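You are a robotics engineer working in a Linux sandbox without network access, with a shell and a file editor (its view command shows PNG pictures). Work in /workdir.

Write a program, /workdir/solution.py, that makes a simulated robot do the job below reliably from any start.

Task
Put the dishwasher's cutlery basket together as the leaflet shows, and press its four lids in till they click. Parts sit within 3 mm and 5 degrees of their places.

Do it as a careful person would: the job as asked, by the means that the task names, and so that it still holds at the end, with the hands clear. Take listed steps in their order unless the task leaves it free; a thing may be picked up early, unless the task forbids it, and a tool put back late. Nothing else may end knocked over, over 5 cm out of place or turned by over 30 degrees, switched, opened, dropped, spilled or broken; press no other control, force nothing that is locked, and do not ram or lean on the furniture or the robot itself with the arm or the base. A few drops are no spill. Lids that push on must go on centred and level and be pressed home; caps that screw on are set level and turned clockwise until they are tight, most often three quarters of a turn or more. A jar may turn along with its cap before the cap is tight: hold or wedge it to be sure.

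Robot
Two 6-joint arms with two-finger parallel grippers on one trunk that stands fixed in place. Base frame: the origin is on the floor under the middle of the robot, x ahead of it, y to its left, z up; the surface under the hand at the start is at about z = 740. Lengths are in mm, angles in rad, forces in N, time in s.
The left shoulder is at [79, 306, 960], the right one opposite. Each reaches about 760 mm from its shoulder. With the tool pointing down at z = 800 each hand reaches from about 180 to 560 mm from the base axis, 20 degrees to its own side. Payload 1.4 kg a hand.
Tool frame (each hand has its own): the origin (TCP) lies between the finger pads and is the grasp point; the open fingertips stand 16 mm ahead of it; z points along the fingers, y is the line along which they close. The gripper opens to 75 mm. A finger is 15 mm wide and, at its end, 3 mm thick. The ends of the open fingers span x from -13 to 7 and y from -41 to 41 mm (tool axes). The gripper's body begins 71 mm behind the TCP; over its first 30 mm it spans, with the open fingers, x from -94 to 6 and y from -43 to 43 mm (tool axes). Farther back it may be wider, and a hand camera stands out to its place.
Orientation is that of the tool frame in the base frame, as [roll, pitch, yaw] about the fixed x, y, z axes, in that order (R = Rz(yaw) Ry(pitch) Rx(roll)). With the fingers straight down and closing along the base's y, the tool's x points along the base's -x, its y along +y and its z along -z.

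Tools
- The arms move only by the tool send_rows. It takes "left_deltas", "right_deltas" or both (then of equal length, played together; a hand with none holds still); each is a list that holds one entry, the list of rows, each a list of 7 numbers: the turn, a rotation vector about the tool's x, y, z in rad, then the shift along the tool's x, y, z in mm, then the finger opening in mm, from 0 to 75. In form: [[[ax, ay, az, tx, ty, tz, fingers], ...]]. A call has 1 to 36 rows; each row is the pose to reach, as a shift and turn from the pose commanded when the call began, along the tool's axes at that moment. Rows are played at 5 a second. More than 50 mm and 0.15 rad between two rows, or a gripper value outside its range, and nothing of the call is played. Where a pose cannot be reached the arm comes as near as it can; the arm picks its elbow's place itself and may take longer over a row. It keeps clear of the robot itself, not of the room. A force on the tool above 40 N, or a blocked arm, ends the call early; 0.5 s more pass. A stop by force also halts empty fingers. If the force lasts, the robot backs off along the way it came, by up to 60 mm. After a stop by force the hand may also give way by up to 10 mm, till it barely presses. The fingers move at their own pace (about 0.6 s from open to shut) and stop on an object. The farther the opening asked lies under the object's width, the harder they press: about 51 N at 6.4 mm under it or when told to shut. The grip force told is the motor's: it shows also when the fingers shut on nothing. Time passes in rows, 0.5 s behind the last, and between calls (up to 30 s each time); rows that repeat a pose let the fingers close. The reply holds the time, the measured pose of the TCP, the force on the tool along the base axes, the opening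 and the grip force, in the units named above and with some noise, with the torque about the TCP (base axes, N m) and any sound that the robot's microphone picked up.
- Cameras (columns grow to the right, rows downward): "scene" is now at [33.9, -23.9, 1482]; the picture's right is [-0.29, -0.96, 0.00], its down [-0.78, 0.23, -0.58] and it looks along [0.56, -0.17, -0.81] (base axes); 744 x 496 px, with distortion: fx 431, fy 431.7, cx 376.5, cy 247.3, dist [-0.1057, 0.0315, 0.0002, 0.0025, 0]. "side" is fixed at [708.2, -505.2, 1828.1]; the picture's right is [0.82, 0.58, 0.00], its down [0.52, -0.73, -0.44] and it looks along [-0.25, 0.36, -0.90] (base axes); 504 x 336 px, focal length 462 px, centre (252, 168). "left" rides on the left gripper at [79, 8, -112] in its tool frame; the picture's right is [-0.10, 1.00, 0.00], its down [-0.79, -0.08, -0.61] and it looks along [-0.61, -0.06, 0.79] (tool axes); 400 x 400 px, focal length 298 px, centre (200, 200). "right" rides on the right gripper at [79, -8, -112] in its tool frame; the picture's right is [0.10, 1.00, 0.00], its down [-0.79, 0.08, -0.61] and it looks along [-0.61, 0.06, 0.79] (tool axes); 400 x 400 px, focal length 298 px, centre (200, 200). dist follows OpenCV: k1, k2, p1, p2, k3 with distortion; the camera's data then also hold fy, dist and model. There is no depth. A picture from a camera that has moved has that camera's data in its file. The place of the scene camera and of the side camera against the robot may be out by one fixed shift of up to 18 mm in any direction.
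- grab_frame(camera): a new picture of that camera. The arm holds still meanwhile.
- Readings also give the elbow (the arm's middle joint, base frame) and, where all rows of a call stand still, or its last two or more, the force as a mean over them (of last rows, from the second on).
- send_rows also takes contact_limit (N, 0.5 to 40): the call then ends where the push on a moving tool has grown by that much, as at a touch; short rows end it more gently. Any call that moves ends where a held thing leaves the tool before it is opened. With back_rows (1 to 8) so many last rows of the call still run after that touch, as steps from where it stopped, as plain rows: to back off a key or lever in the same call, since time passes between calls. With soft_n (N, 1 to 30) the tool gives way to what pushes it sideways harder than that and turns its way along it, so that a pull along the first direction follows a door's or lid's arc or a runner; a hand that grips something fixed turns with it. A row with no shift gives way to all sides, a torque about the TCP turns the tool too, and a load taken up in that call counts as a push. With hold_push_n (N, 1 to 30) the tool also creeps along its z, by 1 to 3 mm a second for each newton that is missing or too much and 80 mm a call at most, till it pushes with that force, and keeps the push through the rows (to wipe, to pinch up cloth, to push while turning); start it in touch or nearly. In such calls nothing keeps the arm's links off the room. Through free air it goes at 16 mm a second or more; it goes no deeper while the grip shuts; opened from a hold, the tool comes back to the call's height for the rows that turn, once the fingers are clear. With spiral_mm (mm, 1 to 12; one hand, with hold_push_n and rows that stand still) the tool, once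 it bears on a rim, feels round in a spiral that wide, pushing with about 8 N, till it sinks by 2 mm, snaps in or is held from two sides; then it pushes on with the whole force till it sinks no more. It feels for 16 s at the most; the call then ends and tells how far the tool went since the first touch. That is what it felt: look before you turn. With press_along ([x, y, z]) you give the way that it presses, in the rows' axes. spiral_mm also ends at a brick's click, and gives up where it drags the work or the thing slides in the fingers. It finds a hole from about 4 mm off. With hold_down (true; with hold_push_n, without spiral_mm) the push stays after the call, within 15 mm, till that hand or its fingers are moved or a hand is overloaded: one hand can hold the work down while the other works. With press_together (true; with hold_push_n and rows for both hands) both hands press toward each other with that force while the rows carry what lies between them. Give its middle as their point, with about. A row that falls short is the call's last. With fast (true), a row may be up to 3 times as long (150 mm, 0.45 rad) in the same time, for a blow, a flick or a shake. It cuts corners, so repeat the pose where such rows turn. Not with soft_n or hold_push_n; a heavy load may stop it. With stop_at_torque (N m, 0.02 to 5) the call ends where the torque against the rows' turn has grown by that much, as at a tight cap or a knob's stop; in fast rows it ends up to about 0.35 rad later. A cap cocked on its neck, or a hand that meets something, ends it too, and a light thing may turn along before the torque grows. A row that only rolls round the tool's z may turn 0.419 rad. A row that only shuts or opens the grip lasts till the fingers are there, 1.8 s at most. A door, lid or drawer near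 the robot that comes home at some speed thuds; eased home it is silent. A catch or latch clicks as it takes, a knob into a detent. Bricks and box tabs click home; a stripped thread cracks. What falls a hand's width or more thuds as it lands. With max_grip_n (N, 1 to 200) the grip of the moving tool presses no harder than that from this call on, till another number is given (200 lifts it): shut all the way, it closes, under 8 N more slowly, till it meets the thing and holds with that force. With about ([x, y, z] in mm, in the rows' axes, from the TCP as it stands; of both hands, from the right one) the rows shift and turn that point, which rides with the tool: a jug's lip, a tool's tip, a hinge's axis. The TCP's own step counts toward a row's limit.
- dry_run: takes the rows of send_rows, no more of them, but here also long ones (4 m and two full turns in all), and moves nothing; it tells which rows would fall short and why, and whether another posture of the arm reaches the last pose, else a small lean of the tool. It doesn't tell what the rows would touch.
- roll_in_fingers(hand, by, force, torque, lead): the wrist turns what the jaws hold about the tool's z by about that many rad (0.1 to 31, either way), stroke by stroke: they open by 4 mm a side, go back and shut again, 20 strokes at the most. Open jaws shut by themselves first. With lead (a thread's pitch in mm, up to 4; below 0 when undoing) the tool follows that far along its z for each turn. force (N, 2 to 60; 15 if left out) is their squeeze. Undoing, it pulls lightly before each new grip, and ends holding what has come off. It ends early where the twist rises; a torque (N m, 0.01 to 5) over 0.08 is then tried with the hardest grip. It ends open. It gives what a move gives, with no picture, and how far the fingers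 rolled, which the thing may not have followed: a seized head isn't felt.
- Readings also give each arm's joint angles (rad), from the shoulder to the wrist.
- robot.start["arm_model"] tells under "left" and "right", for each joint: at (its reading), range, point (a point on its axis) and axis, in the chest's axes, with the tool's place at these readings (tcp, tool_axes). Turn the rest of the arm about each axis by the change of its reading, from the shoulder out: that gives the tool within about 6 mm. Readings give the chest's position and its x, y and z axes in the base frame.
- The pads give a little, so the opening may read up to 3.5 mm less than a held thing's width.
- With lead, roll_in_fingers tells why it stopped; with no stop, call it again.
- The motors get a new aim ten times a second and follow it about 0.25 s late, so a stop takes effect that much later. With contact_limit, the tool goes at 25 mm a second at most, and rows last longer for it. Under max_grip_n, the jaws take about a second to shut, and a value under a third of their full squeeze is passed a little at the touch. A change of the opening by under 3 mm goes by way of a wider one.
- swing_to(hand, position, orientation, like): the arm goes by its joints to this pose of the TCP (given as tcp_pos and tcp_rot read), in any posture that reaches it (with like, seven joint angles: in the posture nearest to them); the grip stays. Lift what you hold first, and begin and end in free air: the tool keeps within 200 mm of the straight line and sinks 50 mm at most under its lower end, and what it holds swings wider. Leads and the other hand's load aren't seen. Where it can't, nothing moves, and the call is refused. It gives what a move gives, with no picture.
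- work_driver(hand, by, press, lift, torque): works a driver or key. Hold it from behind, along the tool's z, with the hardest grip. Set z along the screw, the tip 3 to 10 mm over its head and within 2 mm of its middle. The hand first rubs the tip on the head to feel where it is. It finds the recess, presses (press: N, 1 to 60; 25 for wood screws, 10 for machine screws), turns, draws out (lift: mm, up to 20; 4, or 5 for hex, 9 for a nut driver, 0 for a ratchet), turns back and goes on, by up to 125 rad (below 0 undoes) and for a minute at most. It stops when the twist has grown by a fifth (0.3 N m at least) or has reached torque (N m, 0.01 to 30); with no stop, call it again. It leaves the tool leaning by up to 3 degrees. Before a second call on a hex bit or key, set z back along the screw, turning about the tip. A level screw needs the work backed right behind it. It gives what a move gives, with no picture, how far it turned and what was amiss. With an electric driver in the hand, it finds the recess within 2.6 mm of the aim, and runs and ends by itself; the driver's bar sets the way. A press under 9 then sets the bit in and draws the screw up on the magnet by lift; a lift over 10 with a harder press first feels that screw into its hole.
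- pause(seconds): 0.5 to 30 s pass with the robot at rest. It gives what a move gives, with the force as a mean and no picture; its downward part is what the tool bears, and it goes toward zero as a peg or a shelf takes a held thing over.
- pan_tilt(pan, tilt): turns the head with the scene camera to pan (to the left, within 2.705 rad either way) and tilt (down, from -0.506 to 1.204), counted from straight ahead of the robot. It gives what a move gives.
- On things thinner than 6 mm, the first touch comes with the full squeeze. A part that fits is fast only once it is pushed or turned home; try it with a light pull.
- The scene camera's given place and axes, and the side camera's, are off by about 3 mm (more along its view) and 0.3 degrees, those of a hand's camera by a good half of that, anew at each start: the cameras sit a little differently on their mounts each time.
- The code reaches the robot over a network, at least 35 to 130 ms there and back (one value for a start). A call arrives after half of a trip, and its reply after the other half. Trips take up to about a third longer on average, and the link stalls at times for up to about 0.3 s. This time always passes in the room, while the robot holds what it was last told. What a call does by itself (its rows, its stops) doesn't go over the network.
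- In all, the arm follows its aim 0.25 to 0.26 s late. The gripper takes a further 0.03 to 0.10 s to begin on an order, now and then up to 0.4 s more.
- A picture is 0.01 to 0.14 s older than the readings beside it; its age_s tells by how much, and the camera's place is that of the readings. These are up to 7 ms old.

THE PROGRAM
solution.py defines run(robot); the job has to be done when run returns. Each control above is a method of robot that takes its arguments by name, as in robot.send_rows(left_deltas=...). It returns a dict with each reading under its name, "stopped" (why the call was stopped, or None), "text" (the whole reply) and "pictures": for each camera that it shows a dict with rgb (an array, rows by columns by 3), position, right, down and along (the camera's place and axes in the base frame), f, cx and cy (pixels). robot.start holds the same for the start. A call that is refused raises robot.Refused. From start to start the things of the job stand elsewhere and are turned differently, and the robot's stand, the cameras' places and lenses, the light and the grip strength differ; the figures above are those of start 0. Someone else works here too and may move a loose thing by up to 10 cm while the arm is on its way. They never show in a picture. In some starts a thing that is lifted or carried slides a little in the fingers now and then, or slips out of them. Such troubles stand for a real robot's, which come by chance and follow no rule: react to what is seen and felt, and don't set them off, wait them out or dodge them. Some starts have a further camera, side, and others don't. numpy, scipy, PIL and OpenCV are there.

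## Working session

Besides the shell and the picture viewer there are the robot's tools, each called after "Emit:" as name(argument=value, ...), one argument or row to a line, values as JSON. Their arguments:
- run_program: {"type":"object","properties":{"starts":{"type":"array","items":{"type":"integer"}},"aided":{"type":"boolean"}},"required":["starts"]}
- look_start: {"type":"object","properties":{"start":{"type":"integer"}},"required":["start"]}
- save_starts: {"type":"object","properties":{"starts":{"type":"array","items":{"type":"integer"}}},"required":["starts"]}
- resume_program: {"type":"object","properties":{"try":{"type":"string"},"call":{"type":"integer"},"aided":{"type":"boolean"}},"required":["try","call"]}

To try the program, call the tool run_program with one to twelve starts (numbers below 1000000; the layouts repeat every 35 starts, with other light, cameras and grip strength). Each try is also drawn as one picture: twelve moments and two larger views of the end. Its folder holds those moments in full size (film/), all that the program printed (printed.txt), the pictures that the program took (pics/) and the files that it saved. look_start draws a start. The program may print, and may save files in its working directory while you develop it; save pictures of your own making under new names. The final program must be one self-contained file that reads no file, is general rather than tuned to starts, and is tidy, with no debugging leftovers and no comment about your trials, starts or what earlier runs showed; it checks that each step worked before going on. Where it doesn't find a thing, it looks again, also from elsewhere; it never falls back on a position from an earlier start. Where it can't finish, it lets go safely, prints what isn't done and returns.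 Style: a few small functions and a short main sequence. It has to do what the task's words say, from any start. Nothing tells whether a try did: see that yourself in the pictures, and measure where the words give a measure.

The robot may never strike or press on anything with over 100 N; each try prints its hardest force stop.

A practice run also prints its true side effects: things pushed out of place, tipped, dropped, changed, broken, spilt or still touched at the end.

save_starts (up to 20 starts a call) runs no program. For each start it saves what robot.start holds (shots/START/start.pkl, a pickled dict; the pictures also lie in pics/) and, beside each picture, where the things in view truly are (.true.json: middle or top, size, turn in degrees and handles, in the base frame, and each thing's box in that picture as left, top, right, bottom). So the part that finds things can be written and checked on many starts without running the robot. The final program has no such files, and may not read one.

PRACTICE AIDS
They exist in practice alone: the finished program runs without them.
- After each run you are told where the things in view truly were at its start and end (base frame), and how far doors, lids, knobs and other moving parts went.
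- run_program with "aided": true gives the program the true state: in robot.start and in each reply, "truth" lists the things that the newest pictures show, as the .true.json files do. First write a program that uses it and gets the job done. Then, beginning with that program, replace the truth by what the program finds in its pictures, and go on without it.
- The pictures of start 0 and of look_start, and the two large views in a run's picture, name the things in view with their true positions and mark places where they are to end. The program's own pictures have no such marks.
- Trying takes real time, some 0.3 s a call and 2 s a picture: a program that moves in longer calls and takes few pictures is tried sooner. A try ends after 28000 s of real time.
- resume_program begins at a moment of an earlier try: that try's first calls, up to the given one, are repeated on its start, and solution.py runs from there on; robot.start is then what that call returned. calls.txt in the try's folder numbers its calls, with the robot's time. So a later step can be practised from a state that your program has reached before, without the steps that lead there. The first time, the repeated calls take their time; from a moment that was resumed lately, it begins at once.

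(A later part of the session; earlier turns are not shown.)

```bash
cd /workdir && wc -l src/* solution.py && cat final.sh build.sh && ls -d runs/039* | head -20
```

```text
     5 src/0_doc.txt
    87 src/a_geometry.py
   136 src/b_parts.py
   174 src/c_vision.py
   197 src/d_arm.py
   142 src/e_cell.py
   115 src/f_find.py
   458 src/g_job.py
    95 src/h_main.py
  1395 solution.py
  2804 total
#!/bin/bash
# final build: no debugging lines
cd /workdir; (cat src/0_doc.txt; cat src/[a-z]_*.py | grep -v '#DBG') > solution.py; python3 -m py_compile solution.py && grep -n "LOG\|SHOW\|JOINTS\|fmt(\|open(" solution.py; wc -l solution.py
#!/bin/bash
# usage: build.sh [extra files]
cd /workdir; cat src/[a-z]_*.py "$@" > solution.py; python3 -m py_compile solution.py
runs/039_start1049
runs/039_start1050
runs/039_start1051
runs/039_start1052
runs/039_start1053
runs/039_start1054
runs/039_start1055
runs/039_start1056
runs/039_start1057
runs/039_start1058
runs/039_start1059
runs/039_start1060
```

```bash
cd /workdir && cat src/0_doc.txt src/a_geometry.py src/b_parts.py src/c_vision.py
```

```text
"""Puts the cutlery basket together: three dividers, then the handle, then four lids pressed in till they click.

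The parts are found and followed by fitting their edges to the pictures of the hand cameras. A Kalman filter takes from
these fits where the things stand, how a part lies in the fingers, and by how much the arms' readings are off.
"""
import collections
import contextlib
import functools
import itertools
import re

import cv2
import numpy as np
from scipy.linalg import block_diag
from scipy.ndimage import gaussian_filter1d, maximum_filter
from scipy.spatial.transform import Rotation

TABLE = 740.0
DEG = np.pi / 180


# ---------------------------------------------------------------- poses (4 x 4 matrices, singly or stacked)

def shift(x=0.0, y=0.0, z=0.0):
    T = np.tile(np.eye(4), np.broadcast(x, y, z).shape + (1, 1))
    T[..., 0, 3], T[..., 1, 3], T[..., 2, 3] = x, y, z
    return T


def turn(axis, angle):
    i, j = ('xyz'.index(axis) + 1) % 3, ('xyz'.index(axis) + 2) % 3
    T = np.tile(np.eye(4), np.shape(angle) + (1, 1))
    T[..., i, i], T[..., i, j], T[..., j, i], T[..., j, j] = np.cos(angle), -np.sin(angle), np.sin(angle), np.cos(angle)
    return T


def twist(x):
    T = shift(*np.moveaxis(np.asarray(x)[..., 3:], -1, 0))
    T[..., :3, :3] = Rotation.from_rotvec(np.asarray(x)[..., :3]).as_matrix()
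    return T


def untwist(T):
    return np.concatenate([Rotation.from_matrix(T[..., :3, :3]).as_rotvec(), T[..., :3, 3]], -1)


def inv(T):
    return np.linalg.inv(T)


def apply(T, points):
    return np.asarray(points, float) @ np.swapaxes(T[..., :3, :3], -1, -2) + (T[..., None, :3, 3] if T.ndim > 2 else T[:3, 3])


def upright(T):
    """The pose on the table that is nearest to T."""
    return shift(*T[:2, 3], TABLE) @ turn('z', np.arctan2(T[1, 0], T[0, 0]))


def downward(heading, lean):
    """Tool axes with the fingers down, the hand facing along heading and the tips leaning forward."""
    return turn('z', heading) @ turn('y', np.pi - np.asarray(lean))


# ---------------------------------------------------------------- arm kinematics

UPPER, FORE, CRANK, WRIST = 264.0, 252.2, 0.24, 74.0
FLANGE = shift(44, 0, 166.3)
STIFFNESS = np.array([80, 80, 80, 10, 10, 10])  # N m per rad
LOW, HIGH = np.array([-2.5, -1.53, 0.3, -1.536, -1.536, -2.059]), np.array([2.5, 2.06, 3.05, 1.536, 1.536, 2.059])


def forward(q):
    """Tool pose, seen from the shoulder, at joint angles q."""
    q = np.moveaxis(q, -1, 0)
    return (turn('z', q[0]) @ shift(x=20) @ turn('y', q[1]) @ shift(z=UPPER) @ turn('y', q[2] - CRANK) @ shift(z=FORE)
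            @ turn('y', q[3] + CRANK) @ shift(z=WRIST) @ turn('x', q[4]) @ turn('z', q[5]) @ FLANGE)


def backward(T):
    """Joint angles for a tool pose seen from the shoulder, and the room (rad) left to the nearest limit."""
    wrist = T @ inv(FLANGE)
    pan = np.arctan2(wrist[..., 1, 3], wrist[..., 0, 3])
    M = turn('z', -pan) @ wrist
    pitch = np.arctan2(M[..., 0, 2], M[..., 2, 2]) % (2 * np.pi)
    out, up = M[..., 0, 3] - 20 - WRIST * np.sin(pitch), M[..., 2, 3] - WRIST * np.cos(pitch)
    cosine = (out ** 2 + up ** 2 - UPPER ** 2 - FORE ** 2) / (2 * UPPER * FORE)
    bend = np.arccos(np.clip(cosine, -1, 1))
    lift = np.arctan2(out, up) - np.arctan2(FORE * np.sin(bend), UPPER + FORE * np.cos(bend))
    q = np.stack([pan, lift, bend + CRANK, pitch - lift - bend - CRANK, -np.arcsin(np.clip(M[..., 1, 2], -1, 1)),
                  np.arctan2(M[..., 1, 0], M[..., 1, 1])], -1)
    return q, np.minimum(np.minimum(q - LOW, HIGH - q).min(-1), 0.995 - cosine)


# ---------------------------------------------------------------- the parts, built of boxes about the middle of their underside

def box(x, y, z):
    return np.sort(np.array([x, y, z], float).T, axis=0)


def lattice(x, y, z, cells, bar=2.6, frame=4.0):
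    whole, bars = box(x, y, z), []
    for axis in np.flatnonzero(cells):
        lo, hi = whole[:, axis]
        middles = np.linspace(lo + frame, hi - frame, cells[axis] + 1)[1:-1]
        for span in [(lo, lo + frame), (hi - frame, hi)] + [(m - bar / 2, m + bar / 2) for m in middles]:
            bars.append(whole.copy())
            bars[-1][:, axis] = span
    return bars


def mirrored(boxes, *axes):
    for axis in axes:
        boxes = boxes + [np.sort(b * (1 - 2 * np.eye(3)[axis]), axis=0) for b in boxes]
    return boxes


def pinch(x, y, z, heading, leans):
    """Tool poses with the fingertips at a point of a part."""
    return shift(x, y, z) @ downward(heading * DEG, np.array(leans) * DEG) @ shift(z=-16)


def both_ways(poses):
    """Every part looks the same when turned half round."""
    return (np.asarray(poses)[..., None, :, :] @ turn('z', np.array([0, np.pi]))).reshape(-1, 4, 4)


class Kind:
    """Fine boxes for seeing, coarse ones for keeping clear, ways to hold it, and the seats that it offers."""

    def __init__(self, name, boxes, solids, grips=(), width=0.0, seats=()):
        self.name, self.boxes, self.solids, self.grips = name, boxes, solids, np.array(grips)
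        self.width, self.seats = width, seats
        self.half = np.max(solids, (0, 1)) * (1, 1, 0)
        self.repeats = [seat @ inv(seats[1][1]) for _, seat in seats[:3]] if seats[1:] else [np.eye(4)]  # shifts by a slot look much alike


PLATE = (-1.5, 1.5)
DIVIDER = Kind('divider',
               lattice((-51.5, 51.5), PLATE, (0, 41), (10, 0, 3)) + mirrored(lattice((2.5, 51.5), PLATE, (41, 83), (4, 0, 4)), 0),
               [box((-51.5, 51.5), PLATE, (0, 83))], pinch(-18, 0, 56, 0, range(5, 31, 5)), 3)
HANDLE = Kind('handle',
              lattice((-97.5, 97.5), PLATE, (43, 92), (20, 0, 4)) + [box((-39, 39), (-4.5, 4.5), (122, 133.5))]
              + mirrored(lattice((2.5, 46.75), PLATE, (0, 43), (4, 0, 4)) + lattice((51.75, 97.5), PLATE, (0, 43), (4, 0, 4))
                         + [box((28, 36), PLATE, (92, 122))], 0),
              [box((-97.5, 97.5), PLATE, (0, 92)), box((-39, 39), (-5, 5), (92, 134))], pinch(-75, 0, 66, 0, (20, 25, 30)), 3)
LID = Kind('lid', lattice((-45.5, 45.5), (-24.4, 24.4), (0, 8), (6, 1, 0)) + [box((-3.25, 3.25), (-12, 12), (8, 22))]
           + mirrored([box((-45.5, 45.5), (5.45, 8.2), (1.4, 6.6))], 1),
           [box((-45.5, 45.5), (-24.5, 24.5), (0, 8)), box((-3.25, 3.25), (-12, 12), (8, 22))],
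           [*pinch(0, 6, 11.5, 90, (5, 13, 21)), *pinch(0, -6, 11.5, 90, (22, 30))], 6.5)
RACK = Kind('rack', [box((-40, 40), (-62, 62), (0, 6))] + mirrored([box((-40, 40), y, (6, 22)) for y in ((2, 38), (42, 62))], 1),
            [box((-40, 40), (-62, 62), (0, 22))], seats=[(DIVIDER, shift(0, y, 6)) for y in (-40, 0, 40)])
STAND = Kind('stand', [box((-80, 80), (-22, 22), (0, 6))] + mirrored([box((-80, 80), (2, 22), (6, 22))], 1),
             [box((-80, 80), (-22, 22), (0, 22))], seats=[(HANDLE, shift(z=6))])
BASKET = Kind('basket',
              lattice((-101, 101), (-55, 55), (0, 3), (24, 13, 0))
              + mirrored(lattice((-101, 101), (52.5, 55), (3, 83), (20, 0, 7)) + [box((-101, 101), (52.5, 55), (83, 95))], 1)
              + mirrored(lattice((98.5, 101), (-52.5, 52.5), (3, 83), (0, 10, 7)) + [box((98.5, 101), (-55, 55), (83, 95))], 0)
              + mirrored([box((2.1, 4.6), (48, 52.5), (3, 92)), box((44.65, 47.15), (48, 52.5), (3, 83)),
                          box((51.35, 53.85), (48, 52.5), (3, 83)), box((94, 98.5), (2.1, 4.6), (3, 83)),
                          box((4.6, 20), (48.5, 52.5), (82, 86)), box((94.5, 98.5), (20, 52.5), (82, 86))], 0, 1),
              mirrored([box((-101, 101), (52.5, 55), (0, 95)), box((98.5, 101), (-55, 55), (0, 95))], 0, 1),
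              [grip for side in (-1, 1) for at in ((-74, side * 53.75, 83, 0), (side * 99.75, -14, 87, 90))
               for grip in pinch(*at, (10, 20, 30))], 2.5,
              [(DIVIDER, shift(x, 0, 3) @ turn('z', np.pi / 2)) for x in (-49.25, 0, 49.25)] + [(HANDLE, shift(z=3))]
              + [(LID, shift(x, y, 87)) for x in (-51.5, 51.5) for y in (-27, 27)])


STEP, PIECE = 1.5, 20.0


class Shape:
    """A kind with some of its seats filled: its boxes, and points along their edges, grouped in short pieces."""

    def __init__(self, kind, filled):
        bodies = [(kind, np.eye(4))] + [kind.seats[i] for i in filled]
        self.boxes, self.solids = (np.vstack([np.sort(apply(T, getattr(k, name)), axis=1) for k, T in bodies]) for name in ('boxes', 'solids'))
        self.points = np.vstack([apply(T, edges(k)[0]) for k, T in bodies])
        self.tangent, self.u, self.v = np.concatenate([edges(k)[1] @ T[:3, :3].T for k, T in bodies], 1)
        self.piece = np.concatenate([edges(k)[2] * 9 + i for i, (k, _) in enumerate(bodies)])
        self.long = np.bincount(self.piece)[self.piece] * STEP > .88 * PIECE
        self.skin = np.vstack([edge_points(b, 8.0)[:, :3] for b in self.solids])


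@functools.cache
def edges(kind):
    """Points on a kind's outer edges; the edge's direction and its faces' normals at each; the piece that it belongs to."""
    rows = np.unique(np.vstack([edge_points(b, STEP) for b in kind.boxes]), axis=0)
    tangent, u, v = (np.eye(3)[(rows[:, 3].astype(int) + i) % 3] for i in range(3))
    u, v, keep = u * rows[:, 4:5], v * rows[:, 5:6], np.ones(len(rows), bool)
    for probe in rows[:, :3] + .1 * np.array([u + v, u - v, v - u]):
        for b in kind.boxes:
            keep &= ~((probe > b[0]) & (probe < b[1])).all(1)
    key = np.c_[np.where(tangent > 0, np.round(rows[:, :3] / PIECE), rows[:, :3]), rows[:, 3:]][keep]
    return rows[keep, :3], np.array([tangent, u, v])[:, keep], np.unique(key, axis=0, return_inverse=True)[1].ravel()


def edge_points(b, step):
    """Rows of x, y, z, the edge's axis and the outward signs of its two faces."""
    rows = []
    for axis, side_j, side_k in itertools.product(range(3), (0, 1), (0, 1)):
        j, k = (axis + 1) % 3, (axis + 2) % 3
        ticks = (np.arange(np.ceil(b[0, axis] / step - .3), np.floor(b[1, axis] / step - .7) + 1) + .5) * step
        rows.append(np.tile([0., 0, 0, axis, 2 * side_j - 1, 2 * side_k - 1], (len(ticks), 1)))
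        rows[-1][:, axis], rows[-1][:, j], rows[-1][:, k] = ticks, b[side_j, j], b[side_k, k]
    return np.vstack(rows)


@functools.cache
def shape_of(kind, filled=frozenset()):
    return Shape(kind, filled)


def finger(opening, side):
    """Points on the four long edges of a finger, in the tool frame."""
    return np.array([(x, side * (opening / 2 + y), 16 - h) for h in range(0, 76, 5) for x in (5, -3 - 1.1 * h) for y in (0, 3 + .3 * h)])


@functools.cache
def hand(opening):
    bodies = (box((-94, 6), (-43, 43), (-101, -71)), box((65, 108), (-25, 25), (-140, -106)), box((-84, -4), (-40, 40), (-200, -150)))
    return np.vstack([finger(opening, 1), finger(opening, -1)] + [edge_points(b, 14.0)[:, :3] for b in bodies])


def gap(points, boxes):
    """The least distance from a set of points (or from each of several sets) to some boxes."""
    points = points[..., None, :]
    return np.sqrt(((points - np.clip(points, boxes[:, 0], boxes[:, 1])) ** 2).sum(-1).min((-1, -2)))


# ---------------------------------------------------------------- seeing: the parts' edges are fitted to the hand cameras' pictures

def hidden(boxes, eye, points):
    slope = (1 / (points - eye + 1e-9)).astype(np.float32)
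    corners = (boxes - eye).astype(np.float32)
    enter = np.zeros((len(points), len(boxes)), np.float32)
    leave = np.ones_like(enter)
    for axis in range(3):
        a, b = np.outer(slope[:, axis], corners[:, 0, axis]), np.outer(slope[:, axis], corners[:, 1, axis])
        enter, leave = np.maximum(enter, np.minimum(a, b)), np.minimum(leave, np.maximum(a, b))
    return (enter < leave).any(1)


class View:
    """A hand camera's picture, with the arm's joint readings at that time. All poses here are in that hand's tool frame."""

    def __init__(self, picture, arm):
        self.rgb, self.arm, self.q, self.mount = picture['rgb'], arm, arm.q, arm.mount
        self.focal, self.centre = picture['f'], np.array([picture['cx'], picture['cy']]) - .5
        light = np.log(self.rgb.astype(np.float32) + 15)
        grey = cv2.GaussianBlur(light.mean(2), (0, 0), .6)
        tint = cv2.GaussianBlur(light[..., 0] - light[..., 2], (0, 0), .8) * 1.5
        slope = np.dstack([cv2.Sobel(plane, cv2.CV_32F, dx, 1 - dx, ksize=1) for plane in (grey, tint) for dx in (1, 0)])
        energy = cv2.GaussianBlur((slope ** 2).sum(2), (0, 0), 2.5)
        self.free = np.ones(grey.shape, np.uint8)
        self.free[int(self.project([[6, 0, -62]])[0, 1]):] = 0
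        for side in (-1, 1):
            cv2.fillConvexPoly(self.free, cv2.convexHull(self.project(finger(arm.width, side)).astype(np.int32)), 0)
        self.free = cv2.erode(self.free, np.ones((7, 7), np.uint8), borderValue=0)
        self.slope = slope / np.sqrt(energy + .03 ** 2)[..., None] * self.free[..., None]
        blue = cv2.morphologyEx(cv2.GaussianBlur(-tint, (0, 0), 1), cv2.MORPH_CLOSE, np.ones((13, 13), np.uint8))
        self.grey, self.busy = grey, np.clip(np.log(cv2.erode(energy, np.ones((7, 7), np.uint8)) / .09 ** 2 + 1e-9), -1, 1)
        self.blue = np.minimum(np.clip((blue - .2) / .15, -1, 1), 2 * cv2.GaussianBlur(self.busy, (0, 0), 3) + 1)

    def tool(self, x=None):
        return self.arm.pose(x, self.q)

    def relative(self, thing):
        """A thing's pose in this view, as a function of the belief."""
        return lambda x: inv(self.tool(x)) @ thing.pose(x)

    def share(self, thing):
        """How much of a thing lies within the picture."""
        return self.sees(apply(inv(self.tool()) @ thing.pose(), thing.shape.skin)).mean()

    def project(self, points):
        local = apply(inv(self.mount), points)
        return local[..., :2] / np.maximum(local[..., 2:], 1) * self.focal + self.centre

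    def sees(self, points):
        pixel = np.clip(np.round(self.project(points)), 0, np.array(self.free.shape[::-1]) - 1).astype(int)
        return self.free[pixel[..., 1], pixel[..., 0]] > 0

    def visible(self, shape, T, others=()):
        """Which edge points show, with other (shape, pose) pairs in the way."""
        eye = self.mount[:3, 3]
        to_eye = apply(inv(T), eye) - shape.points
        points = apply(T, shape.points + .05 * (shape.u + shape.v))
        shown = (((to_eye * shape.u).sum(1) > 0) | ((to_eye * shape.v).sum(1) > 0)) & self.sees(points)
        for body, place in [*others, (shape, T)]:
            local_eye, local = apply(inv(place), eye), apply(inv(place), points)
            behind = shown & hidden(np.array([[body.boxes.min((0, 1)), body.boxes.max((0, 1))]]), local_eye, local)
            shown[behind] = ~hidden(body.boxes, local_eye, local[behind])
        return np.flatnonzero(shown)

    def profiles(self, shape, T, shown, reach):
        """Per piece of edge: contrast against sideways offset, that offset's rate with the pose, and a weight."""
        shown = shown[np.argsort(shape.piece[shown], kind='stable')]
        points = shape.points[shown]
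        pixel = self.project(apply(T, points))
        along = (self.project(apply(T, points + .1 * shape.tangent[shown])) - pixel) * 10 * STEP
        length = np.linalg.norm(along, axis=1) + 1e-9
        normal = (along[:, ::-1] * [-1, 1] / length[:, None]).astype(np.float32)
        rate = ((self.project(apply(T @ twist(np.eye(6) * 1e-4), points)) - pixel) * normal).sum(2).T * 1e4
        offsets = np.arange(-reach, reach + .1, .5, dtype=np.float32)
        found = cv2.remap(self.slope, pixel[:, None].astype(np.float32) + offsets[:, None] * normal[:, None], None, cv2.INTER_LINEAR)
        across = found[..., 0::2] * normal[:, None, :1] + found[..., 1::2] * normal[:, None, 1:]
        starts = np.flatnonzero(np.diff(shape.piece[shown], prepend=-1))
        share = (length / np.repeat(np.add.reduceat(length, starts), np.diff(starts, append=len(length)))).astype(np.float32)
        strength = np.minimum((np.add.reduceat(across * share[:, None, None], starts) ** 2).sum(2), 2)
        strength -= gaussian_filter1d(strength, 8, axis=1, mode='reflect')
        cell = tuple(np.clip(pixel[:, ::-1], 0, np.array(self.free.shape) - 1).astype(int).T)
        crowd = np.zeros(self.free.shape, np.float32)
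        np.add.at(crowd, cell, length)
        weight = np.add.reduceat(length / np.maximum(cv2.GaussianBlur(crowd, (0, 0), 2)[cell] * 5, 1), starts) / 30
        return strength, np.add.reduceat(rate * share[:, None], starts), weight


def climb(profiles, spread, start, x, blurs, keep):
    """Lets a swarm of pose changes x climb the edge profiles; gives the best distinct ones with their scores."""
    strength, rate, weight = profiles
    rate, weight = (rate @ spread).astype(np.float32), weight.astype(np.float32)
    reach, base = (strength.shape[1] - 1) / 4, np.arange(len(weight), dtype=np.int32) * strength.shape[1]

    def judge(x):
        at = np.clip(2 * (x.astype(np.float32) @ rate.T + reach), 0, 4 * reach - .01)
        index = at.astype(np.int32)
        at -= index
        index += base
        value = (smooth[index] * (1 - at) + smooth[index + 1] * at) @ weight - .5 * ((x + start) ** 2).sum(1)
        return value, ((slope[index] * (1 - at) + slope[index + 1] * at) * weight) @ rate - (x + start)

    for blur in blurs:
        smooth = gaussian_filter1d(strength, 2 * blur + .1, axis=1, mode='constant')
        slope = np.gradient(smooth, .5, axis=1)
        curve = np.abs(np.gradient(slope, .5, axis=1)).mean(1) @ weight / weight.sum()
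        smooth, slope = smooth.ravel(), slope.ravel()
        solve, gain = inv((rate.T * weight) @ rate * curve + np.eye(6)), np.ones((len(x), 1))
        score, uphill = judge(x)
        for _ in range(7):
            trial = x + gain * (uphill @ solve)
            new_score, new_uphill = judge(trial)
            better = (new_score > score)[:, None]
            x, uphill, gain = np.where(better, trial, x), np.where(better, new_uphill, uphill), gain * np.where(better, 1.5, .3)
            score = np.maximum(score, new_score)
        best = np.argsort(-score)[:max(len(x) // 2, keep)]
        x, score = x[best], score[best]
    picks = []
    for i in range(len(x)):
        if len(picks) < keep and (np.abs((x[picks] - x[i]) @ rate.T).mean(1) > .7).all():
            picks.append(i)
    return start + x[picks], score[picks]


def fingertip_offset(views):
    """By how many pixels the shut fingertips stand off their place in some views."""
    grey, shifts = np.max([view.grey for view in views], 0), np.mgrid[-12:12:.25, -12:12:.25].reshape(2, -1).T

    def light(out):
        outline = [(5.7, side * (1.5 + .2 * h + out), 16 - h) for side in (-1, 1) for h in range(1, 21)]
        outline += [(5.7 + out, y, 16 + out) for y in np.linspace(-1, 1, 12)]
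        return cv2.remap(grey, (views[0].project(outline) + shifts[:, None]).astype(np.float32), None, cv2.INTER_CUBIC).sum(1)
    return shifts[np.argmax(light(.4) - light(-.4))]


Fit = collections.namedtuple('Fit', 'pose score quality noise')


def fit(view, shape, guess, cov, others, random):
    """The pose near guess (whose error has covariance cov) at which the shape's edges best match the picture."""
    spread, zero = np.linalg.cholesky(cov), np.zeros(6)

    def polish(x, shown, size, count):
        profiles = view.profiles(shape, guess @ twist(spread @ x), shown, 10)
        rate = profiles[1] @ spread
        steps = random.normal(size=(count, 6)) @ np.linalg.cholesky(inv(rate.T @ rate / len(rate) * 6 / size ** 2 + np.eye(6))).T
        steps[0] = 0
        xs, scores = climb(profiles, spread, x, steps, (.6, .3, 0), 1)
        return scores[0], xs[0], profiles

    shown, starts = view.visible(shape, guess, others), [zero]
    outline = shown[shape.long[shown]]
    if len(outline) > 20:
        scatter = np.median(np.linalg.norm(view.profiles(shape, guess, outline, 1)[1] @ spread, axis=1))
        profiles = view.profiles(shape, guess, outline, int(np.clip(3 * scatter + 5, 8, 60)))
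        for blurs in ((3, 1.5, .7), (1.5, .7)):
            starts += list(climb(profiles, spread, zero, random.normal(size=(300, 6)), blurs, 3)[0])
    if len(shown) > 20:
        x = max((polish(x, shown, 3, 60) for x in starts), key=lambda result: result[0])[1]
        shown = view.visible(shape, guess @ twist(spread @ x), others)
    if len(shown) <= 20:
        return Fit(guess, 0.0, 0.0, cov)
    score, x, (_, rate, weight) = polish(polish(x, shown, 3, 100)[1], shown, .5, 4)
    noise = inv((rate.T * weight) @ rate * min(1, 20 / weight.sum()) + inv(doubt(30, 100)))
    return Fit(guess @ twist(spread @ x), score, score / weight.sum(), noise)


def doubt(degrees, mm, about=(0, 0, 0)):
    """Covariance of a pose that may be turned (about a point) and shifted by so much along each axis."""
    spread = np.diag(np.r_[np.ones(3) * degrees * DEG, np.ones(3) * mm])
    spread[3:, :3] = np.cross(about, spread[:3, :3]).T
    return spread @ spread.T
```

```bash
cd /workdir && cat src/d_arm.py src/e_cell.py
```

```text
# ---------------------------------------------------------------- what is believed about the arms' errors and the things' places

class Belief:
    """A Kalman filter over rows of six numbers: each corrects a pose or an arm's joint readings."""

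    def __init__(self):
        self.x, self.cov = np.zeros((0, 6)), np.zeros((0, 0))

    def add(self, cov):
        self.x, self.cov = np.vstack([self.x, np.zeros(6)]), block_diag(self.cov, cov)
        return len(self.x) - 1

    def loosen(self, row, cov, forget=False):
        span = slice(6 * row, 6 * row + 6)
        if forget:
            self.x[row] = self.cov[span] = self.cov[:, span] = 0
        self.cov[span, span] += cov

    def predict(self, model, x):
        nudged = x + np.eye(x.size).reshape(-1, *x.shape) * 1e-5
        return model(x), untwist(inv(model(x)) @ model(nudged)).T * 1e5

    def absorb(self, model, seen, noise):
        x = self.x
        for _ in range(3):
            pose, rate = self.predict(model, x)
            gain = self.cov @ rate.T @ inv(rate @ self.cov @ rate.T + noise)
            x = self.x + (gain @ (untwist(inv(pose) @ seen) + rate @ (x - self.x).ravel())).reshape(-1, 6)
        cov = self.cov - gain @ rate @ self.cov
        self.x, self.cov = x, (cov + cov.T) / 2


def resting(degrees, mm):
    """The doubt about a thing that stands level on the table."""
    return doubt([.05, .05, degrees], [mm, mm, .1])


class Thing:
    """A thing on the table."""

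    def __init__(self, belief, kind, filled):
        self.belief, self.kind, self.filled = belief, kind, frozenset(filled)
        self.origin, self.row = np.eye(4), belief.add(resting(10, 30))

    def put(self, place, cov):
        self.origin = place
        self.belief.loosen(self.row, cov, forget=True)

    def pose(self, x=None):
        return self.origin @ twist((self.belief.x if x is None else x)[..., self.row, :])

    @property
    def shape(self):
        return shape_of(self.kind, self.filled)


class Load:
    """A part in a hand. Its row of the belief tells how it has slid, in the tool frame."""

    def __init__(self, arm, part, grip, bound_for):
        self.arm, self.part, self.kind, self.shape = arm, part, part.kind, shape_of(part.kind)
        self.origin, self.row, self.bound_for, self.tries = inv(grip), arm.load_row, bound_for, 0
        arm.belief.loosen(self.row, doubt([.4, 1, .4], [.7, .3, .7]), forget=True)

    def pose(self, x=None):
        return self.arm.pose(x) @ twist((self.arm.belief.x if x is None else x)[..., self.row, :]) @ self.origin

    @property
    def grip(self):
        return inv(self.pose()) @ self.arm.pose()

    def slid(self, *amounts):
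        """The part's poses, from where it is believed to be, after sliding down in the fingers by so many times 10 degrees and mm."""
        return self.grip @ twist(np.outer(amounts, (0, 10 * DEG, 0, 0, 0, 10))) @ inv(self.grip)


# ---------------------------------------------------------------- an arm

EMPTY = .9  # mm: fingers nearer together than this hold nothing


class Trouble(Exception):
    pass


def between(a, b, step=8.0):
    """Poses on the straight way from a (left out) to b."""
    way = untwist(inv(a) @ b)
    count = int(max(np.linalg.norm(way[3:]) / step, np.linalg.norm(way[:3]) / step * 200)) + 1
    return a @ twist(np.outer(np.arange(1, count + 1) / count, way))


def apart(a, b):
    """The distance (mm) and the angle (degrees) between two poses."""
    cosine = ((a[..., :3, :3] * b[..., :3, :3]).sum((-1, -2)) - 1) / 2
    return np.linalg.norm((a - b)[..., :3, 3], axis=-1), np.arccos(np.clip(cosine, -1, 1)) / DEG


class Arm:
    def __init__(self, robot, belief, name, side):
        self.robot, self.belief, self.name, self.side = robot, belief, name, side
        self.shoulder = shift(*robot.start['chest position']) @ shift(60, 300 * side)
        self.rows = [belief.add(doubt(.1, 2)), belief.add(np.eye(6) * .035 ** 2), belief.add(doubt(.4, 2.5))]
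        self.lag, self.bias = np.array([3.3, 12.5, 7, 5, 6.3, 5]) / 1000, np.array([0, -1, -3, 0, 0, 0]) / 1000
        self.opening, self.clicked, self.load, self.load_row = 75.0, False, None, belief.add(doubt(1, 1))
        self.read(robot.start)
        self.aim, self.unsure = self.q, 0.0  # the robot's aim is not told, and is unsure after a call that was cut short
        picture = robot.start['pictures'][name]
        self.mount = inv(self.shoulder @ forward(self.q)) @ shift(*picture['position'])
        self.mount[:3, :3] = self.mount[:3, :3] @ Rotation.from_matrix(np.c_[picture['right'], picture['down'], picture['along']]).as_matrix()

    def read(self, reply):
        tool = shift(*reply[self.name + '_tcp_pos'])
        tool[:3, :3] = Rotation.from_euler('xyz', reply[self.name + '_tcp_rot']).as_matrix()
        self.reply, self.q, self.width = reply, backward(inv(self.shoulder) @ tool)[0], reply[self.name + '_grip_width']
        self.clicked |= bool(re.search('heard:.*(snap|click)', reply['text']))

    def pose(self, x=None, q=None):
        """Where the tool truly is at the joint readings q."""
        base, joints, tool = np.moveaxis((self.belief.x if x is None else x)[..., self.rows, :], -2, 0)
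        return self.shoulder @ twist(base) @ forward((self.q if q is None else q) + joints) @ twist(tool)

    def solve(self, poses):
        base, joints, tool = self.belief.x[self.rows]
        q, room = backward(inv(self.shoulder @ twist(base)) @ poses @ inv(twist(tool)))
        return q - joints, room

    def send(self, aims):
        """Plays joint aims as rows; tells whether all of them were played."""
        poses = [self.shoulder @ forward(self.aim)]
        for pose in self.shoulder @ forward(aims):
            mm, degrees = apart(poses[-1], pose)
            poses += list(between(poses[-1], pose, 25)) if mm > 48 or degrees > 8.4 else [pose]
        for first in range(0, len(poses) - 1, 36):
            deltas = untwist(inv(poses[first]) @ np.array(poses[first + 1:first + 37]))
            self.read(self.robot.send_rows(**{self.name + '_deltas': [[[*map(float, row), float(self.opening)] for row in deltas]]}))
            cut_short = bool(self.reply['stopped']) or 'out of reach' in self.reply['text']
            self.aim, self.unsure = (self.q, 1.0) if cut_short else (aims[-1], self.unsure)
            if self.load and self.width < EMPTY:
                raise Trouble(f'the {self.load.kind.name} slipped out of the {self.name} hand')
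            if cut_short:
                return False
        return True

    def follow(self, path, push=None):
        """Follows joint angles, leading each joint by its friction. In free air that lead is learnt; in touch the load is pushed down (N)."""
        path = np.clip(np.vstack([path, path[-1]]), LOW + .03, HIGH - .03)
        self.belief.loosen(self.rows[1], np.eye(6) * (.0005 ** 2 + .004 ** 2 * np.abs(path[-1] - self.q).max()))
        if push:
            heights = (self.pose(q=self.q + np.eye(7, 6, -1) * 1e-5) @ inv(self.load.grip))[:, 2, 3]
            path = path - (heights[1:] - heights[0]) * 100 * push / STIFFNESS
        steps = np.diff(np.vstack([self.q, path]), axis=0) / .002
        ways = np.array(list(itertools.accumulate(steps, lambda way, step: np.clip(way + step, -1, 1), initial=np.zeros(6)))[1:])
        before = self.q, self.aim  #DBG
        done = self.send(path + self.bias + self.lag * ways)
        JOINTS(self.name, *before, path, ways[-1], self.aim, self.q, push, self.load is not None)  #DBG
        if done and push is None:
            self.aim, self.unsure = self.aim + self.unsure * (self.q - path[-1]), self.unsure / 2
            short = np.clip(path[-1] - self.q, -.01, .01) * np.abs(ways[-1])
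            self.lag, self.bias = np.clip(self.lag + .1 * short * ways[-1], .002, .02), np.clip(self.bias + .1 * short, -.02, .02)
        return done

    def path(self, poses, step=8.0):
        """Joint angles along straight lines through some poses."""
        path, room = self.solve(np.vstack([between(a, b, step) for a, b in zip(poses, poses[1:])]))
        if room[-1] < 0:
            raise Trouble('a pose is out of reach')
        return path

    def line(self, *goals, step=8.0, push=None):
        return self.follow(self.path([self.pose(), *goals], step), push)

    def settle(self, goal, mm=1.0, step=8.0):
        for _ in range(3):
            self.line(goal, step=step)
            if apart(self.pose(), goal)[0] < mm:
                break

    def rise(self, mm):
        """Straight up, as far as the arm reaches."""
        path, room = self.solve(between(self.pose(), shift(z=mm) @ self.pose(), 12))
        path = path[np.cumprod(room > .02) > 0]
        if len(path):
            self.follow(path)

    def fingers(self, opening):
        self.opening = opening
        self.send(np.array([self.aim] * 3))

    def align(self, views):
        """Corrects the camera's place on the hand by where the shut fingertips show."""
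        self.mount[:3, 3] -= self.mount[:3, :2] @ fingertip_offset(views) * apply(inv(self.mount), (5.7, 0, 16))[2] / views[0].focal

    def look(self):
        return View(self.robot.grab_frame(camera=self.name)['pictures'][self.name], self)


# ---------------------------------------------------------------- the work cell: both arms and the things on the table

BEAM = [box((0, 158), (-450, 450), (TABLE, 862))]
BODY = shape_of(Kind('robot', BEAM, BEAM + mirrored([box((0, 125), (245, 355), (862, 1020))], 1)))
ROOM = np.vstack([BODY.solids, [box((-2000, 2000), (-2000, 2000), (0, TABLE))]])
WHOLE_HAND = np.array([box((-100, 110), (-50, 50), (-260, 16))])
LIKENESS = {BASKET: (.17, .16), RACK: (.4, .28), STAND: (.33, .23), LID: (.42, .3), DIVIDER: (.3, .25), HANDLE: (.3, .25)}  # near, far


class Cell:
    def __init__(self, robot):
        self.belief, self.things, self.area, self.setbacks, self.failed = Belief(), [], None, 0, []
        self.arms = [Arm(robot, self.belief, 'left', 1), Arm(robot, self.belief, 'right', -1)]
        self.missing = [Thing(self.belief, *entry) for entry in [(BASKET, ()), (RACK, (0, 1, 2)), (STAND, (0,))] + [(LID, ())] * 4]
        self.basket = self.missing[0]

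    def all(self, kind):
        return [thing for thing in self.things if thing.kind is kind]

    def other(self, arm):
        return self.arms[1 - self.arms.index(arm)]

    def whim(self, *shape):
        """Random numbers that grow with each setback, so that a plan that failed gives way to others."""
        return self.setbacks * np.random.default_rng(self.setbacks).random(shape)

    def clearance(self, points, but=()):
        return np.min([gap(points, ROOM)] + [gap(apply(inv(t.pose()), points), t.shape.solids) for t in self.things if t not in but], 0)

    def leeway(self, arm, tools, opening, but=()):
        """The hand's least clearance at some poses. The robot judges its own body by the readings, and keeps a margin from it."""
        as_read = arm.shoulder @ forward(arm.solve(tools)[0])
        margin = max(8 - 2 * self.setbacks, -3)
        return min(self.clearance(apply(tools, hand(opening)), but).min(), gap(apply(as_read, hand(opening)), BODY.solids).min() - margin)

    def route(self, arm, pose):
        """Joint angles to a pose, in an arc that clears everything if there is one; and by how much it keeps its distance."""
        goal, room = arm.solve(pose)
        if room < 0:
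            raise Trouble('a pose is out of reach')
        other, length = self.other(arm), apart(arm.pose(), pose)[0]
        body = np.vstack([hand(arm.opening), *(apply(inv(arm.load.grip) @ arm.load.slid(0, 1), arm.load.shape.skin) if arm.load else ())])
        time = np.linspace(0, 1, int(max(np.abs(goal - arm.q).max() / .085, length / 30)) + 4)
        share, best = time ** 2 * (3 - 2 * time), (None, -np.inf)
        for arc in (0, 0), (.08, 0), (.16, 0), (0, .2), (.25, 0), (0, .4), (.35, 0), (.2, .3), (0, .6), (.5, 0), (.3, .5), (.3, -.3):
            path = np.clip(arm.q + np.outer(share, goal - arm.q) - np.outer(np.sin(np.pi * time), (0, *arc, 0, 0, 0)), LOW, HIGH)
            points = apply(arm.pose(q=path), body)
            gaps = np.minimum(self.clearance(points), gap(apply(inv(other.pose()), points), WHOLE_HAND))
            spare = (gaps - np.minimum(35, np.minimum(gaps[0] + .2 * length * share, gaps[-1] + .2 * length * (1 - share)))).min()
            best = max(best, (path[1:], spare), key=lambda pair: pair[1])
            if spare > -3:
                break
        return best

    def travel(self, arm, *goals, roughly=False):
        """Goes by the joints to the first goal, and straight on to the others."""
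        path, spare = self.route(arm, goals[0])
        if spare < -10:
            arm.rise(60)
            path, spare = self.route(arm, goals[0])
        LOG('travel', arm.name, fmt(goals[0]), 'spare', round(spare, 1))  #DBG
        if not arm.follow(np.vstack([path] + ([arm.path(goals, 15)] if goals[1:] else []))) and not roughly:
            raise Trouble(f'the {arm.name} arm was stopped on its way')

    def descend(self, arm, goal):
        """Comes to a pose from above, by way of the highest point over it that is within reach."""
        above = [shift(z=z) @ goal @ turn('y', -lean * DEG) for z in (55, 40, 25) for lean in (0, 8)]
        self.travel(arm, *[pose for pose in above if arm.solve(pose)[1] > .05][:1], goal)

    def park(self, arm):
        home = shift(260, 400 * arm.side, 1000) @ downward(0, 0)
        if apart(arm.pose(), home)[0] > 60:
            self.travel(arm, home)

    def vantage(self, arm, point, distance, facing):
        """An easy and free pose from which the camera sees a point past the fingers, if possible along a given line."""
        point, other = np.asarray(point, float), self.other(arm)
        ahead = np.arctan2(*(point - arm.shoulder[:3, 3])[1::-1])
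        swing, lean, far = (grid.ravel() for grid in np.meshgrid(np.arange(-75, 76, 15), np.arange(-10, 46, 5), np.arange(.7, 1.25, .1)))
        ray = np.array([-.4, 0, .917])
        tools = shift(*point) @ downward(ahead + swing * DEG, lean * DEG) @ shift(*-(arm.mount[:3, 3] + np.outer(far * distance, ray)).T)
        room = arm.solve(tools)[1]
        merit = 2 * np.minimum(room, .2) - np.abs(far - 1) - np.abs(swing) / 400 - np.abs(lean - 10) / 150
        if facing is not None:
            merit += 1.5 * np.abs(tools[:, :3, :3] @ ray @ facing)
        for i in np.argsort(-merit):
            points = apply(tools[i], hand(arm.opening))
            if (room[i] > .05 and points[:, 2].min() > TABLE + 160 and self.clearance(points) > 45
                    and gap(apply(inv(other.pose()), points), WHOLE_HAND) > 60 and self.route(arm, tools[i])[1] > -10):
                return tools[i]

    def glance(self, arm, point, distance, facing=None):
        """A view of a point from a vantage; None if the arm has none."""
        if not arm.load:
            arm.opening = 0.0
        tool = self.vantage(arm, point, distance, facing)
        if tool is not None:
            self.travel(arm, tool, roughly=True)
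            return arm.look()

    def match(self, view, thing, tries=1, starts=(np.eye(4),)):
        """Fits a thing from some starts about its believed pose; each further try sets out from near the best fit so far."""
        guess, rate = self.belief.predict(view.relative(thing), self.belief.x)
        bodies = self.things + [arm.load for arm in self.arms if arm.load]
        others = [(body.shape, inv(view.tool()) @ body.pose()) for body in bodies if body is not thing] + [(BODY, inv(view.tool()))]
        cov, random = 2 * rate @ self.belief.cov @ rate.T + doubt(.3, 1), np.random.default_rng(0)
        found = max((fit(view, thing.shape, guess @ start, cov, others, random) for start in starts), key=lambda each: each.score)
        for jump in random.multivariate_normal(np.zeros(6), cov / 2, tries - 1):
            found = max(found, fit(view, thing.shape, found.pose @ twist(jump), cov, others, random), key=lambda each: each.score)
        SHOW(self, view.arm, view, thing, found, view.relative(thing))  #DBG
        return found

    def see(self, view, thing, *search):
        """Corrects the belief by a view of a thing; tells whether the thing was there."""
        found = self.match(view, thing, *search)
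        there = found.quality > LIKENESS[thing.kind][int(apart(view.mount, found.pose)[0] > 330)] and found.score > 8
        if there:
            self.belief.absorb(view.relative(thing), found.pose, found.noise + doubt(.1, .3))
        return there

    def confirm(self, arm, thing):
        self.belief.loosen(thing.row, resting(2, 6) if thing.kind is LID else resting(.3, .7))
        view = arm.look()
        if not self.see(view, thing, 3 if thing.kind is LID else 1) and not self.see(view, thing, 4):
            self.lose(thing)
        return view

    def approach(self, arm, thing, goal):
        """Comes to a pose over a thing and checks that the thing is there, and not one slot farther on; gives the view."""
        self.descend(arm, goal)
        view = self.confirm(arm, thing)
        if thing.kind.repeats[1:] and apart(view.tool() @ self.match(view, thing, 1, thing.kind.repeats).pose, thing.pose())[0] > 30:
            self.lose(thing)
        return view

    def lose(self, thing, why='is not where it was'):
        if thing in self.things and (thing.filled or thing.kind in (BASKET, LID)):
            self.things.remove(thing)
            self.missing.append(thing)
        raise Trouble(f'the {thing.kind.name} {why}')
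```

```bash
cd /workdir && cat src/f_find.py src/h_main.py
```

```text
# ---------------------------------------------------------------- finding the things

BENCH = np.array([(150, -420), (720, 420)])
SWEEPS = [(310, 200), (400, 100), (550, 190), (520, 0)], [(260, 90), (400, 310), (600, 100), (470, 170)]
CELL = 4.0


def cues(cell, view, kind):
    """A function that tells how much a view shows blue (for a lid) or lattice at some points, from -1 to 1, and whether it shows them."""
    free, to_tool = view.free.astype(np.float32), inv(view.tool())
    for thing in cell.things:
        for solid in thing.shape.solids:
            corners = view.project(apply(to_tool @ thing.pose(), list(itertools.product(*solid.T))))
            cv2.fillConvexPoly(free, cv2.convexHull(corners.astype(np.int32)), 0)
    cue = np.dstack([view.blue if kind is LID else view.busy, free])
    return lambda points: cv2.remap(cue, view.project(apply(to_tool, points)).astype(np.float32), None, cv2.INTER_NEAREST)


def evidence(cell, views, kind, spots):
    """For spots on the table: how much the views show a lid or an upright lattice there."""
    total, count = 0, 0
    for cue in (cues(cell, view, kind) for view in views):
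        found = np.array([cue(spots + (0, 0, z)) for z in ((6,) if kind is LID else (30, 48, 66, 82))])
        weight = found[..., 1].mean(0)
        total, count = total + weight * np.where(found[..., 1] > 0, found[..., 0], 1).min(0), count + weight
    return total / (count + .3)


@functools.cache
def stencils(shape):
    """For a shape turned in steps of 6 degrees: weights that are positive on its walls and negative around it."""
    x, y = np.mgrid[-33:34, -33:34] * CELL
    level = 60 if shape.solids[..., 2].max() > 60 else 4
    solids = shape.solids[shape.solids[:, 1, 2] > level]
    points = apply(turn('z', -np.arange(0, 360, 6) * DEG), np.c_[x.ravel(), y.ravel(), np.full(x.size, level)])[..., None, :]
    on = gap(points, solids) < 2.5
    around = np.abs(gap(points, np.array([[solids.min((0, 1)), solids.max((0, 1))]])) - 16) < 6
    return (on / on.sum(1, keepdims=True) - .6 * around / around.sum(1, keepdims=True)).reshape(-1, *x.shape)


def vacant(cell, kind, place):
    """Whether a place's middle is well off every known thing; a lid may have been pushed away by a larger one."""
    return all(gap(apply(inv(t.pose()), [place[:3, 3]]), np.array([[-t.kind.half, t.kind.half]])) > 20
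               for t in cell.things if kind is LID or t.kind is not LID)


def candidates(cell, views, thing, area, count):
    """The likeliest places of a thing within an area, the same way round as it last stood."""
    turns = (round(untwist(upright(thing.pose()))[2] / DEG / 6) + np.arange(-15, 15)) % 60
    x, y = np.meshgrid(*(np.arange(*span, CELL) for span in area.T), indexing='ij')
    seen = evidence(cell, views, thing.kind, np.dstack([x, y, np.full(x.shape, TABLE)]))
    scores = np.array([cv2.filter2D(seen, -1, stencil, borderType=cv2.BORDER_CONSTANT) for stencil in stencils(thing.shape)[turns]])
    peaks = (scores == maximum_filter(scores, (5, 7, 7), mode=('wrap', 'nearest', 'nearest'))) & (scores > (.35 if thing.kind is LID else .15))
    k, i, j = np.argwhere(peaks)[np.argsort(-scores[peaks])].T
    return [place for place in shift(x[i, j], y[i, j], TABLE) @ turn('z', turns[k] * 6 * DEG) if vacant(cell, thing.kind, place)][:count]


def locate(cell, views, thing, area):
    """Searches some views for a thing whose place is unknown; tells whether it was found."""
    hits, last = [], thing.pose()
    for place in candidates(cell, views, thing, area, 5 if thing.kind is LID else 7):
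        thing.put(place, resting(5, 7))
        nearest = sorted(views, key=lambda view: apart(view.tool(), place)[0] / 2000 - view.share(thing))
        fits = [(cell.match(view, thing, 1, thing.kind.repeats), view) for view in nearest[:2] if view.share(thing) > .6]
        fits = [(found.score * found.quality, found, view) for found, view in fits
                if found.quality > LIKENESS[thing.kind][1] and found.score > 6]
        hits += [max(fits, key=lambda hit: hit[0])] if fits else []
    thing.put(last, resting(10, 30))
    if hits:
        _, found, view = max(hits, key=lambda hit: hit[0])
        thing.put(upright(view.tool() @ found.pose), resting(10, 30))
        cell.belief.absorb(view.relative(thing), found.pose, found.noise + doubt(.3, 1))
        cell.missing.remove(thing)
        cell.things.append(thing)
        LOG('found', thing.kind.name, fmt(thing.pose()), round(found.score), round(found.quality, 2))  #DBG
    return bool(hits)


def study(cell, views, area):
    """Lets the known things in some views correct the belief, and searches each view for missing lids."""
    for view in views:
        cell.belief.loosen(view.arm.rows[1], np.eye(6) * .003 ** 2)
        for thing in cell.things:
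            if view.share(thing) > .6:
                cell.see(view, thing, 3)
        all(locate(cell, [view], thing, area) for thing in list(cell.missing) if thing.kind is LID)


def survey(cell):
    """Looks where a lost thing was last seen, then over the whole bench and again from elsewhere, till everything is found."""
    views, rounds = [], [([[(x, y * arm.side) for x, y in sweep] for arm in cell.arms], BENCH) for sweep in SWEEPS]
    if cell.area is not None:
        last = cell.missing[0].pose()[:2, 3]
        rounds.insert(0, ([[last, last + (-60, 60 * arm.side)] for arm in cell.arms], last + [[-150], [150]]))
    for points, area in rounds:
        for arm, aims in zip(cell.arms, points):
            if not arm.load:
                cell.park(cell.other(arm))
                fresh = [view for aim in aims if (view := cell.glance(arm, (*aim, TABLE), 400))]
                if len(fresh) > 2:
                    arm.align(fresh)
                views += fresh
                study(cell, fresh, area)
        for thing in [thing for thing in cell.missing if thing.kind is not LID]:
            if views and locate(cell, views, thing, area):
                for view in views:
                    if view.share(thing) > .6:
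                        cell.see(view, thing)
        if not cell.missing:
            corners = np.vstack([footprint(thing.kind, thing.pose()) for thing in cell.things])[:, :2]
            cell.area = np.array([corners.min(0), corners.max(0)]) if cell.area is None else cell.area
            return
    raise Trouble(f'the {cell.missing[0].kind.name} was not found')


# ---------------------------------------------------------------- the job

def still_due(cell):
    """The kinds of the parts that the basket still lacks, in the leaflet's order."""
    return [kind for index, (kind, _) in enumerate(BASKET.seats) if index not in cell.basket.filled]


def fetch(cell, kind):
    """Takes the next part up, or first brings the basket or a lid to where the arms can work with it."""
    parts, basket = supply(cell, kind), cell.basket.pose()[None]
    if not parts:
        raise Trouble(f'no {kind.name} is left to take')
    if plan := drag_plan(cell):
        return draw_basket(cell, *plan)
    for index in hardest_first(cell, parts):
        if plan := seating_plan(cell, parts, index):
            return take(cell, *plan[:3], index)
        if any(set_aside(cell, lid, basket, [index], True) for lid in cell.all(kind)):
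            return
    if not any(set_aside(cell, lid, basket, [index], False) for lid in cell.all(kind)):
        cell.failed.clear()
        cell.lose(parts[0].thing, 'is out of reach')
    cell.setbacks += 1


def step(cell):
    """Does whatever is due next."""
    arm = next((arm for arm in cell.arms if arm.load), None)
    if cell.missing:
        survey(cell)
    elif arm is None:
        fetch(cell, still_due(cell)[0])
    elif arm.load.tries < len(ASIDES) and (seat := seat_for(cell, arm)):
        insert(cell, arm, *seat)
    else:
        arm.load.tries, cell.setbacks = 0, cell.setbacks + 1
        put_back(cell, arm)


def back_off(cell):
    """After a mishap: notes what has slipped out, lets go of what is held by mistake, lifts the hands clear and checks their hold."""
    for arm in cell.arms:
        if arm.load and arm.width < EMPTY:
            if arm.load.kind is LID:
                arm.load.part.thing.put(upright(arm.load.pose()), resting(10, 30))
                cell.missing.append(arm.load.part.thing)
            arm.load = None
        if not arm.load and arm.width > EMPTY and not arm.opening:
            arm.fingers(arm.width + 15)
        height = (arm.load or arm).pose()[2, 3] - TABLE
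        if height < 150:
            arm.rise(160 - height)
        if arm.load:
            gauge(cell, arm)


def set_down(arm):
    """Lets a held part sink till it rests on something, and lets go."""
    above = np.inf
    while (height := arm.load.pose()[2, 3] - TABLE) < above - 4 and height > 2:
        above = height
        arm.rise(-min(height, 12))
    release(arm)


def finish(cell):
    """Leaves both hands empty and clear."""
    for arm in cell.arms:
        with contextlib.suppress(Trouble):
            if arm.load:
                put_back(cell, arm)
        with contextlib.suppress(Trouble):
            if arm.load:
                set_down(arm)
            cell.park(arm)


def run(robot):
    cell = Cell(robot)
    for _ in range(100):
        if cell.setbacks > 8 or not still_due(cell):
            break
        try:
            step(cell)
        except (Trouble, robot.Refused) as trouble:
            print('trouble:', trouble)
            LOG('TROUBLE', trouble)  #DBG
            cell.setbacks += 1
            with contextlib.suppress(Trouble):
                back_off(cell)
    finish(cell)
    due = still_due(cell)
    print('not put in: ' + ', '.join(kind.name for kind in due) if due else 'the basket is put together')
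```

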